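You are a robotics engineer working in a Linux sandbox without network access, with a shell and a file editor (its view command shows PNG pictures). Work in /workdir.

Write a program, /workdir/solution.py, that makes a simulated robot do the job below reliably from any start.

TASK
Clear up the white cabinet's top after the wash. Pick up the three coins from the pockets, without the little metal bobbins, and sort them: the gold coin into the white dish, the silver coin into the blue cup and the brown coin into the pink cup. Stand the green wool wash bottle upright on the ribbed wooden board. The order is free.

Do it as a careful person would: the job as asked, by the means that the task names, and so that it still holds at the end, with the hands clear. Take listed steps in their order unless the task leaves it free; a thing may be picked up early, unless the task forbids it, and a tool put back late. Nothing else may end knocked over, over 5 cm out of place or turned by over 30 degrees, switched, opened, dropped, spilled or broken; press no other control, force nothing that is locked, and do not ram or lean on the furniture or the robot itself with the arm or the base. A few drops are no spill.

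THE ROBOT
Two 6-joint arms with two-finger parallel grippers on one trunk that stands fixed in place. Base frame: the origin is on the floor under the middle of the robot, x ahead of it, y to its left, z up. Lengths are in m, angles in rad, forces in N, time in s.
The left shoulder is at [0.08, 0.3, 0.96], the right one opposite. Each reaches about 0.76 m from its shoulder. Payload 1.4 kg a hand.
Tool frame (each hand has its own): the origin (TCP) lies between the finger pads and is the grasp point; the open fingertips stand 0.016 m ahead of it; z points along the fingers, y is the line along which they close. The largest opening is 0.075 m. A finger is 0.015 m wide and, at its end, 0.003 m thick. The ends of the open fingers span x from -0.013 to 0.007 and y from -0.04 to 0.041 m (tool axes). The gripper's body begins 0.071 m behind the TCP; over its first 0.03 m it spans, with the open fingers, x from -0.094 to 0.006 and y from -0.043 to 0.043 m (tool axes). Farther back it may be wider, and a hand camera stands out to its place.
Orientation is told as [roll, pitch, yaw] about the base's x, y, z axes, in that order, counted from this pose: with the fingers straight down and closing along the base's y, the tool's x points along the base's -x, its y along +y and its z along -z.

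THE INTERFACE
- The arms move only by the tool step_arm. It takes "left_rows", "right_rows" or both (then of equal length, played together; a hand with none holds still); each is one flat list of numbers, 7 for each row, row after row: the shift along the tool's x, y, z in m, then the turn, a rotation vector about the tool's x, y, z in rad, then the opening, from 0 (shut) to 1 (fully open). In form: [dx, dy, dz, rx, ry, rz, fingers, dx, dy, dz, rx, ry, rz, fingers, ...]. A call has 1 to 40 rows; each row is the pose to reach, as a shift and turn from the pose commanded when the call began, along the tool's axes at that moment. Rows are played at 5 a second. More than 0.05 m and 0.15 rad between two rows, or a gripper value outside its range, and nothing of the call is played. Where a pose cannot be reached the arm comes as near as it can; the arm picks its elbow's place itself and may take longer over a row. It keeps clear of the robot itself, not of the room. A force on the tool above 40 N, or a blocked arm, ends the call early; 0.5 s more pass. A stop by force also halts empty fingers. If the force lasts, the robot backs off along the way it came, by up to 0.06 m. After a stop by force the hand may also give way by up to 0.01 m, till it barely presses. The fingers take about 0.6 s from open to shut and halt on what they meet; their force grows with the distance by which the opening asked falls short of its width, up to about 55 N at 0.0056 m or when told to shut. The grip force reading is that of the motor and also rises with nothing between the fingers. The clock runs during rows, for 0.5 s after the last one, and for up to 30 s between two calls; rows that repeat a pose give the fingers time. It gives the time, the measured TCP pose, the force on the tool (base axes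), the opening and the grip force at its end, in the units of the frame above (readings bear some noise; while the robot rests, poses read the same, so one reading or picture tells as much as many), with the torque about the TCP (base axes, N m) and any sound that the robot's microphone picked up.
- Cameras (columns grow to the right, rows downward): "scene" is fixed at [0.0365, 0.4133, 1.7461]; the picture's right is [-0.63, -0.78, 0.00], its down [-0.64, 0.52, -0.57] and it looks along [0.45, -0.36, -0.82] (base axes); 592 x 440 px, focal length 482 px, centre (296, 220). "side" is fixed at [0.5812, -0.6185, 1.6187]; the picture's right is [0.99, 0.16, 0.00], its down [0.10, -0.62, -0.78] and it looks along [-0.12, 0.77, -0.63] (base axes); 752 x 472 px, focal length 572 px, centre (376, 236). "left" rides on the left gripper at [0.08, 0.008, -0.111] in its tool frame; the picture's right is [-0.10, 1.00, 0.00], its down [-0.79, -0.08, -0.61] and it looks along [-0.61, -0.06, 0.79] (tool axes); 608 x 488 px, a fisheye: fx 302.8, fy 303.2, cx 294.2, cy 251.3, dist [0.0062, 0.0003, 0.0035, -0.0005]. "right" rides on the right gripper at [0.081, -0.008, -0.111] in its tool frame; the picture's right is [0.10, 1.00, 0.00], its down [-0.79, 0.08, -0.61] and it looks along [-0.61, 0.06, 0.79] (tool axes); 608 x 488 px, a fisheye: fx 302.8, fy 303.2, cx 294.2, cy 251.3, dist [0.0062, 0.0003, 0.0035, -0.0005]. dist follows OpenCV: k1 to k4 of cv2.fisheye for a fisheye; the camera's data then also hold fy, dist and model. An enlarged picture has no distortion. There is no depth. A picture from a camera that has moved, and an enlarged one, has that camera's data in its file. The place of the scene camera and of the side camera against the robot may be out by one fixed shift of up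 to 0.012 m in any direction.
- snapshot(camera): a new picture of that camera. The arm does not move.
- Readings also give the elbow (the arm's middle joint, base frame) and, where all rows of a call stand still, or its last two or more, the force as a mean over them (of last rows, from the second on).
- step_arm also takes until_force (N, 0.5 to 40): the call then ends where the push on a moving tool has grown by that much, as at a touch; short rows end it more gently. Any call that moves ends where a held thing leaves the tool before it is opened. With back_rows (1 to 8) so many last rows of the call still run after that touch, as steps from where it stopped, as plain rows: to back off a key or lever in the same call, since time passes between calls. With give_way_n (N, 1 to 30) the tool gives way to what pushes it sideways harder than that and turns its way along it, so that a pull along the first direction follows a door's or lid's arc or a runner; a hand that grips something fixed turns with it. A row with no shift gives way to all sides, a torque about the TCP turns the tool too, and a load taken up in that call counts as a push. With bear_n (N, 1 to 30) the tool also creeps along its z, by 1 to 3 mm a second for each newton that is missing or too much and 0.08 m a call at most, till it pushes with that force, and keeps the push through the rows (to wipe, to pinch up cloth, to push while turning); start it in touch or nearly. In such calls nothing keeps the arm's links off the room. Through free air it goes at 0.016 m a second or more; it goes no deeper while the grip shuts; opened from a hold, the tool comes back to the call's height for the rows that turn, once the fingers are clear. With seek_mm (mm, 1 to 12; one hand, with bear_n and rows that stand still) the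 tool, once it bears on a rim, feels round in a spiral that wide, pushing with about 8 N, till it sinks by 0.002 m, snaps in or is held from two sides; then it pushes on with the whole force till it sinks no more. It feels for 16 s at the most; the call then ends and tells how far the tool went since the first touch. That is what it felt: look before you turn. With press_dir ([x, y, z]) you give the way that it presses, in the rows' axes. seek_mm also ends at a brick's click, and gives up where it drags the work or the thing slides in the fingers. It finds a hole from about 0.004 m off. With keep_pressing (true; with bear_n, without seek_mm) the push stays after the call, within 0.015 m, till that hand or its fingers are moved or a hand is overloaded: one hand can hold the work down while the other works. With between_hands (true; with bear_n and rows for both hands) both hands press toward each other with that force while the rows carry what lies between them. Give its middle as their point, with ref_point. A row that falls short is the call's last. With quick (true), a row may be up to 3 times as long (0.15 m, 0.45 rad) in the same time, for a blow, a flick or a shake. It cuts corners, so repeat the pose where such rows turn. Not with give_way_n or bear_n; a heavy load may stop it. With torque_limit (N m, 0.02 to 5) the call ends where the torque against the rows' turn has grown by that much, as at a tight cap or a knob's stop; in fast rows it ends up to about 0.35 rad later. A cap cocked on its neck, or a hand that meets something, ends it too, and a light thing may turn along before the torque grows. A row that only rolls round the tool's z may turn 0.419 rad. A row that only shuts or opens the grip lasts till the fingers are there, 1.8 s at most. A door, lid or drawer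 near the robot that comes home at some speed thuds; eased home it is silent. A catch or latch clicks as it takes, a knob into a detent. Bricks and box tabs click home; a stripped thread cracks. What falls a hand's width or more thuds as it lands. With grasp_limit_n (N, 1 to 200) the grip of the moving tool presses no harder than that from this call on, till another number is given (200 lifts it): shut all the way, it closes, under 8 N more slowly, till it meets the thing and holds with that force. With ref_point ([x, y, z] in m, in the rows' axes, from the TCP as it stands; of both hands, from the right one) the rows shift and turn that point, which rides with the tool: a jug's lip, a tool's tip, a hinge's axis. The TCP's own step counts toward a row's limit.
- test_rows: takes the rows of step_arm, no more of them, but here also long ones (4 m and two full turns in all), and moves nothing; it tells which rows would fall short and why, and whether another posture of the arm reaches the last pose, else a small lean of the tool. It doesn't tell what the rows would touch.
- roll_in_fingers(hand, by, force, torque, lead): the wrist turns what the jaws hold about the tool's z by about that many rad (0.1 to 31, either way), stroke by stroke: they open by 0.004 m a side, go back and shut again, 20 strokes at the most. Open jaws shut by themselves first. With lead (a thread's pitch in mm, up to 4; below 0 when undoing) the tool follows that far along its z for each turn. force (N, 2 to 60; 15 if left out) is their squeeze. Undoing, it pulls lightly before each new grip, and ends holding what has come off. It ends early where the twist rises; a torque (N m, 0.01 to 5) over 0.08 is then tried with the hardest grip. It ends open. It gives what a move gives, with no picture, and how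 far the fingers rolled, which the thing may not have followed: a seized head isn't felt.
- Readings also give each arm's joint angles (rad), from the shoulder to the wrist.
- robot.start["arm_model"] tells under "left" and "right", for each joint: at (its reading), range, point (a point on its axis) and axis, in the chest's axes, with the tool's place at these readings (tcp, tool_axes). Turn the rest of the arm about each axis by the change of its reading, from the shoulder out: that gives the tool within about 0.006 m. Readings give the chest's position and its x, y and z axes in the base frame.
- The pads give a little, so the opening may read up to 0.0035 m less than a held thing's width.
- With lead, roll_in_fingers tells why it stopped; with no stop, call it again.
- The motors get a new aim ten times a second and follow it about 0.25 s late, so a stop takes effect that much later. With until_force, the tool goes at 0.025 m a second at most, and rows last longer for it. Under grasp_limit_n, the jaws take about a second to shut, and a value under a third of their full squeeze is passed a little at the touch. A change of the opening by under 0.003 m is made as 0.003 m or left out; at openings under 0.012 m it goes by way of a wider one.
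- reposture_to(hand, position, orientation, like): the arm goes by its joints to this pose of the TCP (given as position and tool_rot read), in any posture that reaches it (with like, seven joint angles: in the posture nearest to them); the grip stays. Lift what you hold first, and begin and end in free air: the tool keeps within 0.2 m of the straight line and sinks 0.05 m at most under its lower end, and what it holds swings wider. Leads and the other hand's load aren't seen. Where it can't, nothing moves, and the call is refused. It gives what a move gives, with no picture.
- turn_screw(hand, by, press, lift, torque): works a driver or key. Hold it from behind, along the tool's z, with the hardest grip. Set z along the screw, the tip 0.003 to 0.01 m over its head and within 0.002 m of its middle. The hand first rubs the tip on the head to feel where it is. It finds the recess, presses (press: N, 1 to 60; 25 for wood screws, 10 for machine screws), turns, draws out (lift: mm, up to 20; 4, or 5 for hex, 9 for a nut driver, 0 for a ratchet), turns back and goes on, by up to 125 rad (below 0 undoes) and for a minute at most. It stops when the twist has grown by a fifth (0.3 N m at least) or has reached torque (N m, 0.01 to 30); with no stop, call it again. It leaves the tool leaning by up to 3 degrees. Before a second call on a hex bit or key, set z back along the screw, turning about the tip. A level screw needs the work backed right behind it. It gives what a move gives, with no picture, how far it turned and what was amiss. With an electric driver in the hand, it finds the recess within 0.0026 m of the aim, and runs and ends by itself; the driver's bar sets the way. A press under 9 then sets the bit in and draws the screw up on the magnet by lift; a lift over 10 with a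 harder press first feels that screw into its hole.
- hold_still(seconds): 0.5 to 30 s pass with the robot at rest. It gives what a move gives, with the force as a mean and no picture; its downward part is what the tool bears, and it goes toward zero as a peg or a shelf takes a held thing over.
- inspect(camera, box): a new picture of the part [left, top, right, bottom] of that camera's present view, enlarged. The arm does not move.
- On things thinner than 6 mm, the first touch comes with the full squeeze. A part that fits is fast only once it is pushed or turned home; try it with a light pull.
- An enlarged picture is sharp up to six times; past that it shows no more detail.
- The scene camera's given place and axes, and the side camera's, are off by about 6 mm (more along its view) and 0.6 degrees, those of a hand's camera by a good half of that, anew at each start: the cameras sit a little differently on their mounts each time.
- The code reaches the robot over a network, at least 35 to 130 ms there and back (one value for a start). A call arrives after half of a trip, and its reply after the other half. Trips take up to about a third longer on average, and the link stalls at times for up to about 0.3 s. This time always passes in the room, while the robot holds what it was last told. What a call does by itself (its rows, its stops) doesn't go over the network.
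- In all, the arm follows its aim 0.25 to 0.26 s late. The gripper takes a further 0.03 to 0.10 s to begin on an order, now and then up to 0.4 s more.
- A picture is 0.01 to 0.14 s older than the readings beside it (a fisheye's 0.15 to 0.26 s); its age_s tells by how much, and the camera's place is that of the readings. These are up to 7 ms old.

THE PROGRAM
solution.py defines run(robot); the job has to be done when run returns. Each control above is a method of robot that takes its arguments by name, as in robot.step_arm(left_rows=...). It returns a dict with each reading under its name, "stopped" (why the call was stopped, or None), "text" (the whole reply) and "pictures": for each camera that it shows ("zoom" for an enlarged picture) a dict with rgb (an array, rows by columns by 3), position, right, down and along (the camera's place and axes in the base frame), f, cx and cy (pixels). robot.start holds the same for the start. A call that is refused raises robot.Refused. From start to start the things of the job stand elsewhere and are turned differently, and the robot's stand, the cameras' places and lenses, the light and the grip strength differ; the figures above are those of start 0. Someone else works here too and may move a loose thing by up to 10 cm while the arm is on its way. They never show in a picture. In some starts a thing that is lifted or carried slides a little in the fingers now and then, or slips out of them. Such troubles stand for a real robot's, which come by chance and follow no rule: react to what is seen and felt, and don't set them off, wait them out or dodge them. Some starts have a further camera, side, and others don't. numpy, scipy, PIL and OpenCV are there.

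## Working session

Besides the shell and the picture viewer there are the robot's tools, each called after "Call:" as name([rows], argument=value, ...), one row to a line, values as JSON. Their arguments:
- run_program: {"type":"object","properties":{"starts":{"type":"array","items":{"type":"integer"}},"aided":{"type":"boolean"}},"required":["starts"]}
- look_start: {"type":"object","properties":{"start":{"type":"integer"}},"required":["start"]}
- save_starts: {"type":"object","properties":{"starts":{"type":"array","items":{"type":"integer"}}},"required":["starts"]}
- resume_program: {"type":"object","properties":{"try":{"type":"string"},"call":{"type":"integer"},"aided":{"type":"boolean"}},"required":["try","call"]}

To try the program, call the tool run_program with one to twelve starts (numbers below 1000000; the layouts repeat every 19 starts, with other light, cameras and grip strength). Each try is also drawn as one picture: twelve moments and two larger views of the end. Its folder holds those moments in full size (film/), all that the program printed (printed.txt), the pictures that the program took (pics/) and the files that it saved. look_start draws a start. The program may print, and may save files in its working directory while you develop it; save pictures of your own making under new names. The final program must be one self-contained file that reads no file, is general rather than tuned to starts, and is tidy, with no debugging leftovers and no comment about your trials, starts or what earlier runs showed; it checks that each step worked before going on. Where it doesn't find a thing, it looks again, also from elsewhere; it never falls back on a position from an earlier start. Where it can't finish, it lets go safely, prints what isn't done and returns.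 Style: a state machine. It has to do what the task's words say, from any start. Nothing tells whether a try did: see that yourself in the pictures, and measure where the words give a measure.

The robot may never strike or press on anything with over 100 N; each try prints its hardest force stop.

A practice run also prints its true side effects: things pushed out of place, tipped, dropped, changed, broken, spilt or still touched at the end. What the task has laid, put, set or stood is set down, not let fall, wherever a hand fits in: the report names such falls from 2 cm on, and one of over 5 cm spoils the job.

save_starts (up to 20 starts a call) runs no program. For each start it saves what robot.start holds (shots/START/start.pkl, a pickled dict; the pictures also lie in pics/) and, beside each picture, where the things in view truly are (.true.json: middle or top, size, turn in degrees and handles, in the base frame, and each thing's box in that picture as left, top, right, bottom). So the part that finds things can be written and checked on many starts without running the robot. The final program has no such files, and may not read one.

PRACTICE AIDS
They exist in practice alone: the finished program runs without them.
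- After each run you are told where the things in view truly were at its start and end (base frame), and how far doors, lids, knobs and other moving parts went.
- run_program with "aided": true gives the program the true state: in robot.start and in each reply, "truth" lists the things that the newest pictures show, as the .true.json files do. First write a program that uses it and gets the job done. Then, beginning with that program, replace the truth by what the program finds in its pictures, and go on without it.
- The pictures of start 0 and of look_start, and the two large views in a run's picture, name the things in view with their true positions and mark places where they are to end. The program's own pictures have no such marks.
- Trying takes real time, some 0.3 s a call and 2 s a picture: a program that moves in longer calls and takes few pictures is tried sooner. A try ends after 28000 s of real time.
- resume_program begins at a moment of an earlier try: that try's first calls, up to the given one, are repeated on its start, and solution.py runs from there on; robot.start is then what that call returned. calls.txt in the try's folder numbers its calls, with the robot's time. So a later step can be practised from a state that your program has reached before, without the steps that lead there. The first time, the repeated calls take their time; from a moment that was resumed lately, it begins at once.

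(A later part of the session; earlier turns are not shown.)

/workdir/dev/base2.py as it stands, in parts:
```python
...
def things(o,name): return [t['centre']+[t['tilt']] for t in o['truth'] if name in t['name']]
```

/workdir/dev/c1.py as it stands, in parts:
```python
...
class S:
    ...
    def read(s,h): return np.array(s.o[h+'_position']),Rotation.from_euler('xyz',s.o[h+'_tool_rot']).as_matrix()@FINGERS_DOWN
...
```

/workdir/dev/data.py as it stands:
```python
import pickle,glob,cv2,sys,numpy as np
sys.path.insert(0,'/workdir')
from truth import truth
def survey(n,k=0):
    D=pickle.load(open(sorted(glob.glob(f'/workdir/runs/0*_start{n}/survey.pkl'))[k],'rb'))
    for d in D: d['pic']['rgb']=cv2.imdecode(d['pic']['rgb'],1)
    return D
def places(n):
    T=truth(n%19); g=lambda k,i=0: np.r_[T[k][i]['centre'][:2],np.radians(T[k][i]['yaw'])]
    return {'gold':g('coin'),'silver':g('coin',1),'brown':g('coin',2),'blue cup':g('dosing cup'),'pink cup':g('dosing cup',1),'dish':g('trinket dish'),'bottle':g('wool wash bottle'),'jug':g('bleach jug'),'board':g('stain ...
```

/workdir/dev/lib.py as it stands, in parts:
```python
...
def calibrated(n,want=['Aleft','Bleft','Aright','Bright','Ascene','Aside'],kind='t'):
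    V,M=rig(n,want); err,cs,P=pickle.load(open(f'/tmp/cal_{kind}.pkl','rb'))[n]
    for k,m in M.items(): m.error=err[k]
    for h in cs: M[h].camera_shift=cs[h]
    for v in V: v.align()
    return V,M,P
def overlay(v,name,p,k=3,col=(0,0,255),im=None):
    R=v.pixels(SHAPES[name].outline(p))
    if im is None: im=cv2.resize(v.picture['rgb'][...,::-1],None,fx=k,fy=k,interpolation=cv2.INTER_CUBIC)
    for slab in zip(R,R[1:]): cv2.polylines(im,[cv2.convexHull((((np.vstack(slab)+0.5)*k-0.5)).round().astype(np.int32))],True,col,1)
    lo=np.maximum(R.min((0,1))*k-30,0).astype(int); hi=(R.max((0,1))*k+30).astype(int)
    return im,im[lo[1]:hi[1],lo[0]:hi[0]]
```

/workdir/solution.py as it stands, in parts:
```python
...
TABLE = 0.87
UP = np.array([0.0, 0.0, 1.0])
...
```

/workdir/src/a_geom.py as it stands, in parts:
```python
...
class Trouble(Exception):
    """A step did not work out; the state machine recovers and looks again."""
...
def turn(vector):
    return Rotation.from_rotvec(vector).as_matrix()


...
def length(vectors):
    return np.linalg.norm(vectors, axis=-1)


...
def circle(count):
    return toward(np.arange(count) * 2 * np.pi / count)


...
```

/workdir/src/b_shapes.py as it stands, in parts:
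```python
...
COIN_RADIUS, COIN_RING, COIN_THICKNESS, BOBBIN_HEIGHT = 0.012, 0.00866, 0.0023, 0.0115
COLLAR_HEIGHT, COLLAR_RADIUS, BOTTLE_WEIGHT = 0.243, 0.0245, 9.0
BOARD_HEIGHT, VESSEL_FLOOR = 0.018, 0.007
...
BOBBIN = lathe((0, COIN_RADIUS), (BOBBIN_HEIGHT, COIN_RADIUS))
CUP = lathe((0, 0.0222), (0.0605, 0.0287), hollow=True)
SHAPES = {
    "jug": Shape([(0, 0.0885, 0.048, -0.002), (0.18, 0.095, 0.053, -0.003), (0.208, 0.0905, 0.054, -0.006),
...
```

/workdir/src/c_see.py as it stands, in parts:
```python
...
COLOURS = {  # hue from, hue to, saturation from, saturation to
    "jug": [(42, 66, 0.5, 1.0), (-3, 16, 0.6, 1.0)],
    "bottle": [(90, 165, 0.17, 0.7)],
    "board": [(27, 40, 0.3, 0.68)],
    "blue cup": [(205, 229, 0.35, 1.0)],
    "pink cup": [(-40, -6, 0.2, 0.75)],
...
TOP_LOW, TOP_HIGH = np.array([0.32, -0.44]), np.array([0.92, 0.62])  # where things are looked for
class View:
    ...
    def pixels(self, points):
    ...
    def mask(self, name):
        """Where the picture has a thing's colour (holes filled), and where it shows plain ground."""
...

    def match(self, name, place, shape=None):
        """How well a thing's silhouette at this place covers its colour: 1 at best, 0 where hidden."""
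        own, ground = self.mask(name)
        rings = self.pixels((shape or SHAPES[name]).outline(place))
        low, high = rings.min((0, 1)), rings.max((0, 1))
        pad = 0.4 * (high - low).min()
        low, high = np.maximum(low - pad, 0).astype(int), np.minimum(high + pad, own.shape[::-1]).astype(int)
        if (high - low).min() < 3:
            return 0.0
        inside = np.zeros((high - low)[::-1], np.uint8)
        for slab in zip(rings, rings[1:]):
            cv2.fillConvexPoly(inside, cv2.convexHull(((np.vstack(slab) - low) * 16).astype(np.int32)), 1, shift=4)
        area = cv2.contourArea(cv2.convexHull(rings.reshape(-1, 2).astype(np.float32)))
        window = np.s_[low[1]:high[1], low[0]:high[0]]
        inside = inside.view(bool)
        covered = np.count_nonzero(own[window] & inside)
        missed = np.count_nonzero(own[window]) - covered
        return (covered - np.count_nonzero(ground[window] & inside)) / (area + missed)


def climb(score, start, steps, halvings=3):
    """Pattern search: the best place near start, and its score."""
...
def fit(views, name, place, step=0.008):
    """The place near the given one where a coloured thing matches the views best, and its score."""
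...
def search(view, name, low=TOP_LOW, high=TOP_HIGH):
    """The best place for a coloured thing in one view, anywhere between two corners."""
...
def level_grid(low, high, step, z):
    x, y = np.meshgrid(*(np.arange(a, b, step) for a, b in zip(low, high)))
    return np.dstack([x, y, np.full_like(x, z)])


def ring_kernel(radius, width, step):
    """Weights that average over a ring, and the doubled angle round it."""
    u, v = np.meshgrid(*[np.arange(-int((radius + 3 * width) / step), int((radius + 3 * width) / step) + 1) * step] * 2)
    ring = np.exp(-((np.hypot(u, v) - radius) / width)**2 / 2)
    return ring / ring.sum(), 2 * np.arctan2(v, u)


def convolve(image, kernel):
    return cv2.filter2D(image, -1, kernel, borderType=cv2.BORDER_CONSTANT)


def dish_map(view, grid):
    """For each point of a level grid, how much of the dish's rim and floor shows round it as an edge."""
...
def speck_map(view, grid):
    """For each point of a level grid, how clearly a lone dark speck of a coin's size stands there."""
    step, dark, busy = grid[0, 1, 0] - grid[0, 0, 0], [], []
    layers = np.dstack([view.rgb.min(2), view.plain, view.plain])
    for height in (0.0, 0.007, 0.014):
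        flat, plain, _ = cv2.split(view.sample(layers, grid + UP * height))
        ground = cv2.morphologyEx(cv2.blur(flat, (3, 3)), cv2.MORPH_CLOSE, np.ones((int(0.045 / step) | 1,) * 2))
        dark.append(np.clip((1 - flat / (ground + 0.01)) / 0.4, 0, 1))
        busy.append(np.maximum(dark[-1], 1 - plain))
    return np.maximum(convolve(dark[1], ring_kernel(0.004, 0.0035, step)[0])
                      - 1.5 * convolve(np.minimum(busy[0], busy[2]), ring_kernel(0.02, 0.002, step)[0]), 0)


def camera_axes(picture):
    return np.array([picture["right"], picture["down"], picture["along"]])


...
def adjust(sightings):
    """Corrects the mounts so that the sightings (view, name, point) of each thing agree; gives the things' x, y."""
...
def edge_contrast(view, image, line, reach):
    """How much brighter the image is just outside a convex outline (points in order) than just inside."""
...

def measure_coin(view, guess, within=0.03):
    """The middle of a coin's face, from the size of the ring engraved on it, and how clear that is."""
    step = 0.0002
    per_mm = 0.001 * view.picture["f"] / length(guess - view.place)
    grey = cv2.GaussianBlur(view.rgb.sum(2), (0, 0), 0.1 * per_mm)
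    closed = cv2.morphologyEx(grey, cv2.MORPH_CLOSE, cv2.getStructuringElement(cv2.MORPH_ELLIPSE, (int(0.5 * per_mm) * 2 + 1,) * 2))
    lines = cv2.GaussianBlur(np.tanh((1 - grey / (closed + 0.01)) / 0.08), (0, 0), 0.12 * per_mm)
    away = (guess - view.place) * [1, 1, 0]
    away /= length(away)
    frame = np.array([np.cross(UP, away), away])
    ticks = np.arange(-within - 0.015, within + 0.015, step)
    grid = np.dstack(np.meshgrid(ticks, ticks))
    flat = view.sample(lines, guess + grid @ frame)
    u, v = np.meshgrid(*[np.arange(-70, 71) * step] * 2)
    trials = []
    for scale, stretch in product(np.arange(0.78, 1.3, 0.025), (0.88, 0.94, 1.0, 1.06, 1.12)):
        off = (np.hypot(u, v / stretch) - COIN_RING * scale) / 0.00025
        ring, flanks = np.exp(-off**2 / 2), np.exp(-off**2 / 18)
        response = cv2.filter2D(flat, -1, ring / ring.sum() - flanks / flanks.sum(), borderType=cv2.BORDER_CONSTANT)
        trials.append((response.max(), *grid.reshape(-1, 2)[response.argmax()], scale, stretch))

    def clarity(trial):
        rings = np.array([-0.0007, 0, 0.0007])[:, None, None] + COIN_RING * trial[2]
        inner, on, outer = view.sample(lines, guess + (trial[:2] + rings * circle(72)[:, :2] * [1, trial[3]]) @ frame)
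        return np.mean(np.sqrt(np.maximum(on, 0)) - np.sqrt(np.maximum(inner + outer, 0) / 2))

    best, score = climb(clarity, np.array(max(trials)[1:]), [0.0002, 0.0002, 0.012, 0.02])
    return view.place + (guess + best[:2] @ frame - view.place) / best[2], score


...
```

View /workdir/m0.png

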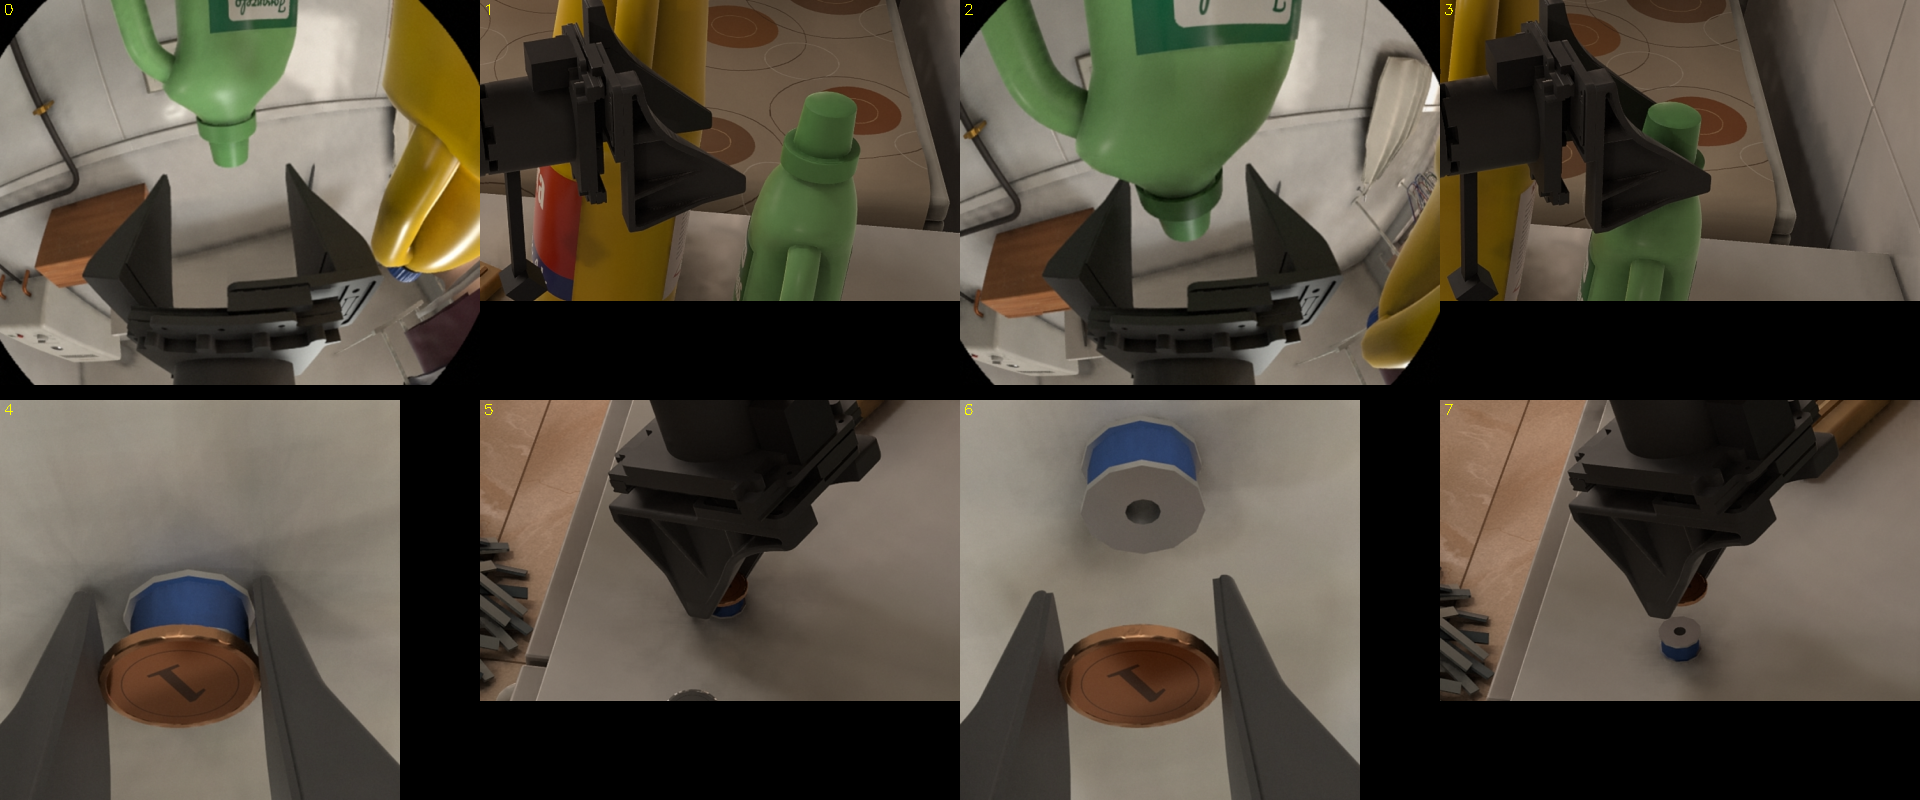

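```bash
cd /workdir; python3 - <<'E'
p='src/c_see.py'; s=open(p).read()
s=s.replace('''def measure_coin(view''','''def pinpoint(view, name, guess, bodies):
    """Where a coloured thing's convex bodies (points, from the guess) truly are, and how much of their edge shows."""
    sight = (guess - view.place) / length(guess - view.place)
    across = np.cross(UP, sight) / length(np.cross(UP, sight))
    frame, shift = np.array([sight, across, np.cross(sight, across)]), np.zeros(3)

    def contrast(shift):
        total = 0.0
        for points in guess + shift @ frame + bodies:
            order = cv2.convexHull(view.pixels(points).astype(np.float32), returnPoints=False)[:, 0]
            total += edge_contrast(view, outside, points[[*order, order[0]]], blur)
        return total / len(bodies)

    for blur, step in ((8.0, 0.004), (3.0, 0.002), (1.0, 0.001)):
        outside = cv2.GaussianBlur(1 - view.mask(name)[0].astype(np.float32), (0, 0), blur)
        shift, score = climb(contrast, shift, [2 * step * (blur < 8), step, step], 2)
    return guess + shift @ frame, score


def measure_coin(view''')
s=s.replace('''    def match(self, name, place, shape=None):''','''    def match(self, name, place):''').replace("(shape or SHAPES[name]).outline","SHAPES[name].outline")
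open(p,'w').write(s)
p='src/b_shapes.py'; s=open(p).read()
s=s.replace('''SHAPES = {''','''COLLAR_AND_CAP = np.array([np.vstack([circle(24) * r + UP * z for z, r in part])
                           for part in (((-0.008, 0.0245), (0.008, 0.0245)), ((0.008, 0.017), (0.038, 0.016)))])
SHAPES = {''')
s=s.replace("COLLAR_HEIGHT, COLLAR_RADIUS, BOTTLE_WEIGHT = 0.243, 0.0245, 9.0","COLLAR_HEIGHT, BOTTLE_WEIGHT = 0.243, 9.0")
open(p,'w').write(s)
E
cat > src/e_top.py <<'E'


# ------------------------------------------------------------------------------ the cabinet top

def middle(name, place):
    return place[:3] + UP * SHAPES[name].height / 2


def peaks(scores, grid, spacing):
    """The local maxima of a map, best first: their scores and their points."""
    top = (scores == ndimage.maximum_filter(scores, spacing)) & (scores > 0)
    order = np.argsort(-scores[top])
    return scores[top][order], grid[top][order]


class Top:
    """What is known of the things on the cabinet's top."""

    def __init__(self):
        self.places = {}
        self.specks = []  # (score, top) of all that may be a coin or a bobbin

    def calibrate(self, views):
        """Finds the coloured things, and by them the errors of the arms and cameras."""
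        def agrees(name, place, view, seen):
            a, b = middle(name, place) - view.place, middle(name, seen) - view.place
            return length(a / length(a) - b / length(b)) < 3.5 * view.mount.spread.max() + 0.03

        sightings = []
        for name in COLOURS:
            finds = [find for find in ((view, *search(view, name)) for view in views) if find[2] > 0.3]
            groups = [[lead] + [find for find in finds if find is not lead and agrees(name, lead[1], *find[:2])] for lead in finds]
            group = max(groups, key=lambda group: sum(score for _, _, score in group), default=[])
            sightings += [(view, name, middle(name, place)) for view, place, _ in reversed(group)]
        for _ in range(3):
            if len({name for _, name, _ in sightings}) < 3:
                raise Trouble("too few things are in sight")
            spots, sightings = adjust(sightings), []
            for name, spot in spots.items():
                self.places[name] = fit(views, name, np.r_[spot, TABLE, 0], 0.004)[0]
                for view in views:
                    place, score = climb(lambda trial: view.match(name, trial), self.places[name], [0.004, 0.004, 0, 0])
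                    if score > 0.55:
                        sightings.append((view, name, middle(name, place)))

    def update(self, views, held=None):
        """Brings the things' places up to date; gives the names of those that have moved."""
        moved = set()
        for name in SHAPES.keys() - {held}:
            old = self.places.get(name)
            place = self.find_dish(views, old) if name == "dish" else self.find_coloured(views, name, old)
            if place is not None:
                self.places[name] = place
                if old is None or length(place[:2] - old[:2]) > 0.012:
                    moved.add(name)
        return moved

    def find_coloured(self, views, name, old):
        """A place for the thing that the views bear out clearly better than its old one, or None."""
        matches = [max(view.match(name, old), -0.2) for view in views] if old is not None else [0.0, 0.0]
        starts = [] if old is None else [old]
        if sorted(matches)[-2] < 0.55:
            starts += [place for place, score in (search(view, name) for view in views) if score > 0.3]
        if name == "bottle":
            starts = [np.r_[start[:2], self.support(start), start[3]] for start in starts]
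        place, score = max((fit(views, name, start) for start in starts), key=lambda found: found[1], default=(None, 0.0))
        return place if score > max(sum(matches) + 0.3, 0.6) else None

    def find_dish(self, views, old):
        grid = level_grid(TOP_LOW - 0.06, TOP_HIGH + 0.06, 0.002, TABLE)
        scores = sum(np.maximum(dish_map(view, grid), 0) for view in views) * self.free(grid, 0.04, "dish")
        (score, *_), (foot, *_) = peaks(scores, grid, 21)
        stayed = 0.0 if old is None else scores[length(grid - old[:3]) < 0.008].max()
        return np.r_[foot, 0] if score > max(1.4 * stayed, 0.6 + 0.2 * len(views)) else None

    def find_specks(self, views):
        grid = level_grid(TOP_LOW - 0.03, TOP_HIGH + 0.03, 0.002, TABLE)
        maps = np.sort([speck_map(view, grid) for view in views], 0)
        scores = (maps[-3:].mean(0) + maps.mean(0)) / 2 * self.free(grid, 0.01)
        self.specks = [(score, foot + UP * (BOBBIN_HEIGHT + COIN_THICKNESS))
                       for score, foot in zip(*peaks(scores, grid, 15)) if score > 0.25][:12]

    def free(self, grid, margin, but=None):
        """Which points of a grid lie within the searched area, and this far from the things."""
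        free = ((grid[..., :2] > TOP_LOW) & (grid[..., :2] < TOP_HIGH)).all(-1)
        for name, place in self.places.items():
            if name != but:
                shape = SHAPES[name]
                gaps = length(grid - place[:3]) - shape.sections[-1, 1] if shape.hollow else shape.distance(place, grid + UP * 0.007)
                free &= gaps > margin
        return free

    def over_board(self, point):
        """How far inside the board's edge a point lies, seen from above."""
        board = self.places.get("board")
        if board is None:
            return -np.inf
        return (SHAPES["board"].sections[0, 1:3] - abs((point[:3] - board[:3]) @ turn(UP * board[3]))[:2]).min()

    def support(self, point):
        return TABLE + BOARD_HEIGHT * (self.over_board(point) > 0)

    def distance(self, points, but=(), spot=None):
        """How far points are from all things, but for the named ones and the speck at a spot."""
        bodies = [(SHAPES[name], place) for name, place in self.places.items() if name not in but]
        bodies += [(BOBBIN, np.r_[top[:2], TABLE, 0]) for score, top in self.specks
                   if score > CLEAR_SPECK and (spot is None or length(top[:2] - spot[:2]) > 0.025)]
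        return np.min([shape.distance(place, points) for shape, place in bodies], 0)
E
sed -i 's/^TOP_LOW, TOP_HIGH = .*/&\nCLEAR_SPECK = 0.45  # from this score on, a speck is taken for a real thing/' src/c_see.py
cat > /tmp/t.py <<'E'
exec(open('dev/lib.py').read())
want=['Aleft','Aright','Ascene']+(['Aside'] if sys.argv[1]=='s' else [])
for n in range(57,76):
    V,M,P=calibrated(n,want,sys.argv[1]); T=places(n); top=Top(); top.places=dict(P); t=time.time()
    mv=top.update(V); t1=time.time(); top.find_specks(V); t2=time.time()
    G=level_grid(TOP_LOW-0.06,TOP_HIGH+0.06,0.002,TABLE); s,p=peaks(sum(np.maximum(dish_map(v,G),0) for v in V)*top.free(G,0.04,'dish'),G,21)
    print(n,mv,'%.1f %.1f'%(t1-t,t2-t1),((top.places['dish'][:2]-T['dish'][:2])*1000).round() if 'dish' in top.places else None,s[:2],' '.join('%.2f%s'%(v,''.join(k[0] for k in('gold','silver','brown') if length(q[:2]-T[k][:2])<0.015) or '(%.2f,%.2f)'%tuple(q[:2])) for v,q in top.specks[:6]),len(top.specks))
E
python3 /tmp/t.py n;  python3 /tmp/t.py s
```

```text
57 {'dish'} 1.7 0.7 [-5.  2.] [2.28 0.77] 0.81b 0.79g 0.68s 0.47(0.35,-0.10) 0.44(0.35,-0.03) 0.43(0.35,-0.15) 12
58 {'dish'} 1.3 0.5 [-4. -2.] [2.11 0.69] 0.82b 0.79g 0.74s 0.59(0.35,0.38) 0.55(0.35,0.03) 0.53(0.35,0.27) 12
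59 {'dish'} 1.6 0.6 [-2.  1.] [2.17 0.69] 0.83b 0.81g 0.72s 0.43(0.44,0.28) 0.43(0.45,0.49) 0.43(0.44,-0.15) 12
60 {'dish'} 1.3 0.6 [-2.  0.] [2.15 0.82] 0.85g 0.74b 0.56s 0.45(0.35,0.17) 0.44(0.35,0.50) 0.43(0.35,0.24) 12
61 {'dish'} 1.3 0.5 [-3.  3.] [1.73 0.58] 0.81b 0.77g 0.68s 0.47(0.35,0.06) 0.45(0.35,0.04) 0.42(0.35,-0.12) 12
62 {'dish'} 1.2 0.6 [-3.  0.] [2.1  0.67] 0.78g 0.76b 0.57s 0.42(0.40,0.08) 0.41(0.40,0.04) 0.39(0.40,0.01) 12
63 {'dish'} 1.7 0.6 [-4.  3.] [2.05 0.74] 0.83g 0.76s 0.75b 0.34(0.62,-0.39) 0.32(0.36,-0.35) 5
64 {'dish'} 1.5 0.6 [ 0. -1.] [2.37 0.66] 0.79b 0.77g 0.56s 0.46(0.35,0.42) 0.43(0.35,-0.16) 0.41(0.35,-0.21) 12
65 {'dish'} 0.9 0.5 [-8.  0.] [1.75 0.54] 0.83b 0.80g 0.70s 0.48(0.35,0.08) 0.41(0.35,-0.04) 0.41(0.35,0.28) 12
66 {'dish'} 1.3 0.6 [-5.  3.] [1.76 0.77] 0.80b 0.78g 0.66s 0.47(0.92,-0.02) 0.38(0.46,0.54) 0.35(0.36,-0.26) 12
67 {'dish'} 1.6 0.5 [-8.  0.] [1.46 0.92] 0.84b 0.78g 0.69s 0.43(0.92,-0.02) 0.42(0.41,0.55) 0.41(0.45,0.55) 12
68 {'dish'} 1.6 0.6 [-1.  1.] [2.16 1.01] 0.83b 0.82s 0.81g 0.33(0.37,-0.35) 4
69 {'dish'} 1.3 0.6 [-11.  -3.] [1.78 0.53] 0.80b 0.74g 0.69s 0.49(0.35,-0.01) 0.47(0.35,0.05) 0.43(0.35,-0.10) 12
70 {'dish'} 1.4 0.6 [-8.  2.] [1.47 0.53] 0.81g 0.80b 0.68s 0.53(0.39,0.36) 0.50(0.39,0.32) 0.44(0.40,0.01) 12
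71 {'dish'} 1.6 0.6 [-9.  1.] [1.68 0.75] 0.84b 0.80g 0.73s 0.36(0.92,-0.12) 0.31(0.63,-0.38) 0.29(0.36,-0.35) 6
72 {'dish'} 1.5 0.5 [-2. -5.] [2.15 0.75] 0.80b 0.80g 0.54s 0.51(0.35,0.34) 0.50(0.35,0.25) 0.50(0.35,0.31) 12
73 {'dish'} 1.3 0.6 [-5. -1.] [1.95 0.54] 0.80b 0.76g 0.75s 0.44(0.92,-0.12) 4
74 {'dish'} 1.2 0.6 [-12.  -4.] [1.48 0.7 ] 0.65b 0.58(0.35,-0.01) 0.58(0.35,-0.04) 0.57(0.35,0.04) 0.56(0.35,0.09) 0.56g 12
75 {'dish'} 1.6 0.6 [0. 0.] [2.42 0.95] 0.82b 0.80g 0.74s 0.49(0.35,0.16) 0.47(0.35,-0.24) 0.46(0.35,-0.21) 12
57 {'dish'} 1.8 1.0 [-3.  6.] [3.02 0.77] 0.83b 0.78g 0.71s 0.43(0.35,-0.10) 0.39(0.35,0.07) 0.39(0.35,-0.03) 12
58 {'dish'} 1.6 0.7 [-2. -2.] [2.96 0.74] 0.82g 0.72b 0.65s 0.53(0.35,0.39) 0.48(0.35,0.03) 0.47(0.35,0.27) 12
59 {'dish'} 1.7 0.7 [-2. -1.] [2.9  0.78] 0.83b 0.80g 0.70s 0.44(0.50,-0.21) 0.44(0.45,0.49) 0.41(0.45,0.08) 12
60 {'dish'} 1.6 0.7 [-4. -2.] [2.78 1.18] 0.85g 0.73b 0.58s 0.47(0.35,0.50) 0.46(0.35,0.03) 0.43(0.35,0.17) 12
61 {'dish'} 1.7 0.7 [-1.  1.] [2.78 1.  ] 0.80b 0.78g 0.70s 0.41(0.35,0.06) 0.41(0.35,-0.17) 0.41(0.35,-0.10) 12
62 {'dish'} 1.7 0.7 [-1.  2.] [3.08 1.06] 0.77g 0.75b 0.55s 0.43(0.40,-0.15) 0.43(0.40,-0.18) 0.42(0.40,-0.11) 12
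63 {'dish'} 1.5 0.6 [ 2. -1.] [2.68 0.72] 0.80g 0.80b 0.73s 0.31(0.90,-0.36) 0.30(0.62,-0.39) 0.28(0.37,-0.36) 7
64 {'dish'} 1.9 0.6 [-2. -1.] [3.09 0.78] 0.78b 0.77g 0.60s 0.41(0.35,0.42) 0.38(0.35,-0.17) 0.36(0.35,-0.21) 12
65 {'dish'} 1.6 0.7 [-4.  2.] [2.58 0.77] 0.83b 0.80g 0.68s 0.41(0.35,0.08) 0.36(0.35,0.28) 0.36(0.35,-0.04) 12
66 {'dish'} 1.6 0.7 [-5.  1.] [2.38 0.8 ] 0.81b 0.79g 0.63s 0.45(0.91,-0.02) 0.34(0.46,0.54) 0.32(0.36,-0.26) 12
67 {'dish'} 1.3 0.7 [-6.  0.] [2.45 1.08] 0.83b 0.78g 0.72s 0.45(0.92,-0.02) 0.37(0.41,0.55) 0.37(0.36,-0.26) 12
68 {'dish'} 1.7 0.7 [-1.  1.] [2.81 0.77] 0.80b 0.71s 0.71g 0.29(0.37,-0.35) 0.25(0.33,0.45) 5
69 {'dish'} 1.6 0.7 [-11.  -7.] [2.02 0.81] 0.79b 0.79g 0.67s 0.44(0.35,0.25) 0.42(0.35,-0.01) 0.41(0.35,0.03) 12
70 {'dish'} 1.5 0.6 [-6.  0.] [2.   0.81] 0.80g 0.79b 0.67s 0.46(0.40,0.36) 0.44(0.39,0.32) 0.39(0.40,-0.09) 12
71 {'dish'} 1.4 0.6 [-7.  1.] [2.28 0.72] 0.83b 0.79g 0.73s 0.34(0.92,-0.12) 0.31(0.42,0.45) 0.28(0.48,0.45) 8
72 {'dish'} 1.6 0.7 [-2. -5.] [2.79 0.91] 0.80g 0.79b 0.59s 0.45(0.35,0.31) 0.44(0.35,0.34) 0.44(0.35,0.25) 12
73 {'dish'} 1.7 0.7 [-1.  1.] [2.86 0.7 ] 0.80b 0.76g 0.74s 0.35(0.92,-0.12) 0.26(0.34,-0.36) 5
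74 {'dish'} 1.7 0.7 [-6.  0.] [2.19 0.91] 0.74b 0.60(0.35,0.02) 0.57g 0.57s 0.53(0.35,-0.02) 0.53(0.35,-0.04) 12
75 {'dish'} 1.7 0.7 [-2.  2.] [2.96 1.08] 0.81b 0.78g 0.69s 0.47(0.35,0.04) 0.47(0.35,-0.04) 0.43(0.35,0.16) 12
```

```bash
cd /workdir; python3 - <<'E'
p='src/c_see.py'; s=open(p).read()
old=s[s.index("    return np.maximum(convolve(dark[1]"):s.index("def camera_axes")]
new='''    around = cv2.blur(np.minimum(busy[0], busy[2]), (3, 3))
    ring = np.array([np.roll(around, np.round(way[:2] * 0.021 / step).astype(int), (0, 1)) for way in circle(24)])
    line = np.minimum(ring[:12], ring[12:]).max(0)
    return np.maximum(convolve(dark[1], ring_kernel(0.004, 0.0035, step)[0]) - ring.mean(0) - line, 0)


'''
s=s.replace(old,new); open(p,'w').write(s)
E
python3 /tmp/t.py n | cut -d']' -f3-;  python3 /tmp/t.py s | cut -d']' -f3-
```

```text
 0.77b 0.75g 0.62s 0.43(0.50,0.49) 0.41(0.54,0.49) 0.41(0.46,0.49) 10
 0.83b 0.77g 0.70s 0.41(0.51,0.49) 0.36(0.48,0.49) 0.35(0.40,0.49) 12
 0.80b 0.79g 0.70s 0.37(0.44,-0.37) 0.34(0.44,-0.33) 0.33(0.44,-0.34) 12
 0.80g 0.67b 0.54s 0.30(0.53,0.59) 0.30(0.56,0.59) 0.30(0.36,0.50) 7
 0.78b 0.73g 0.64s 0.34(0.47,0.54) 0.31(0.44,0.54) 0.30(0.52,0.54) 7
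 0.72g 0.70b 0.52s 0.27(0.86,0.12) 0.25(0.83,0.14) 5
 0.81g 0.78b 0.74s 0.26(0.91,-0.12) 4
 0.74b 0.70g 0.50s 0.27(0.36,0.42) 4
 0.76b 0.74g 0.66s 0.36(0.50,0.49) 0.32(0.54,0.49) 0.29(0.46,0.49) 9
 0.76b 0.74g 0.62s 0.40(0.91,-0.02) 0.37(0.46,0.54) 0.34(0.42,0.54) 8
 0.82b 0.75g 0.63s 0.41(0.41,0.54) 0.40(0.45,0.54) 0.39(0.33,0.55) 8
 0.80b 0.78g 0.78s 3
 0.75b 0.72g 0.66s 0.38(0.51,0.54) 0.34(0.43,0.54) 0.31(0.69,-0.26) 9
 0.78g 0.75b 0.63s 0.36(0.57,0.58) 0.32(0.53,0.58) 0.26(0.40,-0.18) 7
 0.82b 0.78g 0.72s 0.25(0.91,-0.12) 4
 0.74g 0.72b 0.49s 0.27(0.35,0.50) 0.27(0.76,0.13) 5
 0.77b 0.71s 0.68g 0.30(0.91,-0.12) 0.28(0.44,0.44) 0.28(0.46,0.44) 7
 0.64b 0.54g 0.53s 3
 0.77b 0.74g 0.69s 0.30(0.52,0.50) 0.29(0.46,0.50) 0.28(0.49,0.50) 8
 0.80b 0.76g 0.67s 0.37(0.50,0.49) 0.37(0.54,0.49) 0.35(0.45,0.50) 10
 0.79g 0.72b 0.63s 0.33(0.51,0.49) 0.31(0.35,0.40) 0.30(0.40,0.49) 9
 0.80b 0.78g 0.67s 0.37(0.45,0.02) 0.33(0.45,0.08) 0.33(0.45,-0.03) 12
 0.80g 0.66b 0.59s 0.30(0.64,0.25) 0.29(0.35,0.50) 5
 0.75b 0.73g 0.66s 0.30(0.47,0.54) 0.28(0.52,0.54) 0.27(0.36,-0.18) 6
 0.70g 0.68b 0.50s 0.30(0.41,-0.19) 4
 0.80b 0.79g 0.72s 3
 0.74b 0.70g 0.54s 3
 0.76b 0.75g 0.64s 0.32(0.51,0.49) 0.27(0.46,0.49) 0.27(0.54,0.49) 6
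 0.77b 0.75g 0.60s 0.38(0.92,-0.02) 0.33(0.46,0.54) 0.32(0.42,0.54) 6
 0.81b 0.74g 0.67s 0.37(0.91,-0.02) 0.34(0.43,0.54) 0.34(0.41,0.54) 9
 0.77b 0.68g 0.68s 0.25(0.34,0.45) 4
 0.76g 0.75b 0.66s 0.32(0.51,0.54) 0.32(0.44,0.54) 0.32(0.49,0.54) 7
 0.77g 0.74b 0.62s 0.27(0.50,0.59) 0.26(0.57,0.58) 0.26(0.59,0.58) 6
 0.81b 0.77g 0.70s 0.31(0.42,0.45) 0.28(0.47,0.45) 0.26(0.45,0.45) 6
 0.76g 0.73b 0.54s 0.28(0.48,0.59) 0.27(0.36,0.05) 0.26(0.54,0.59) 7
 0.78b 0.71s 0.69g 0.30(0.92,-0.12) 4
 0.71b 0.55s 0.53g 0.36(0.50,0.49) 0.34(0.47,0.49) 0.31(0.36,0.02) 10
 0.76b 0.72g 0.64s 0.35(0.43,0.49) 0.33(0.47,0.49) 0.32(0.50,0.49) 8
```

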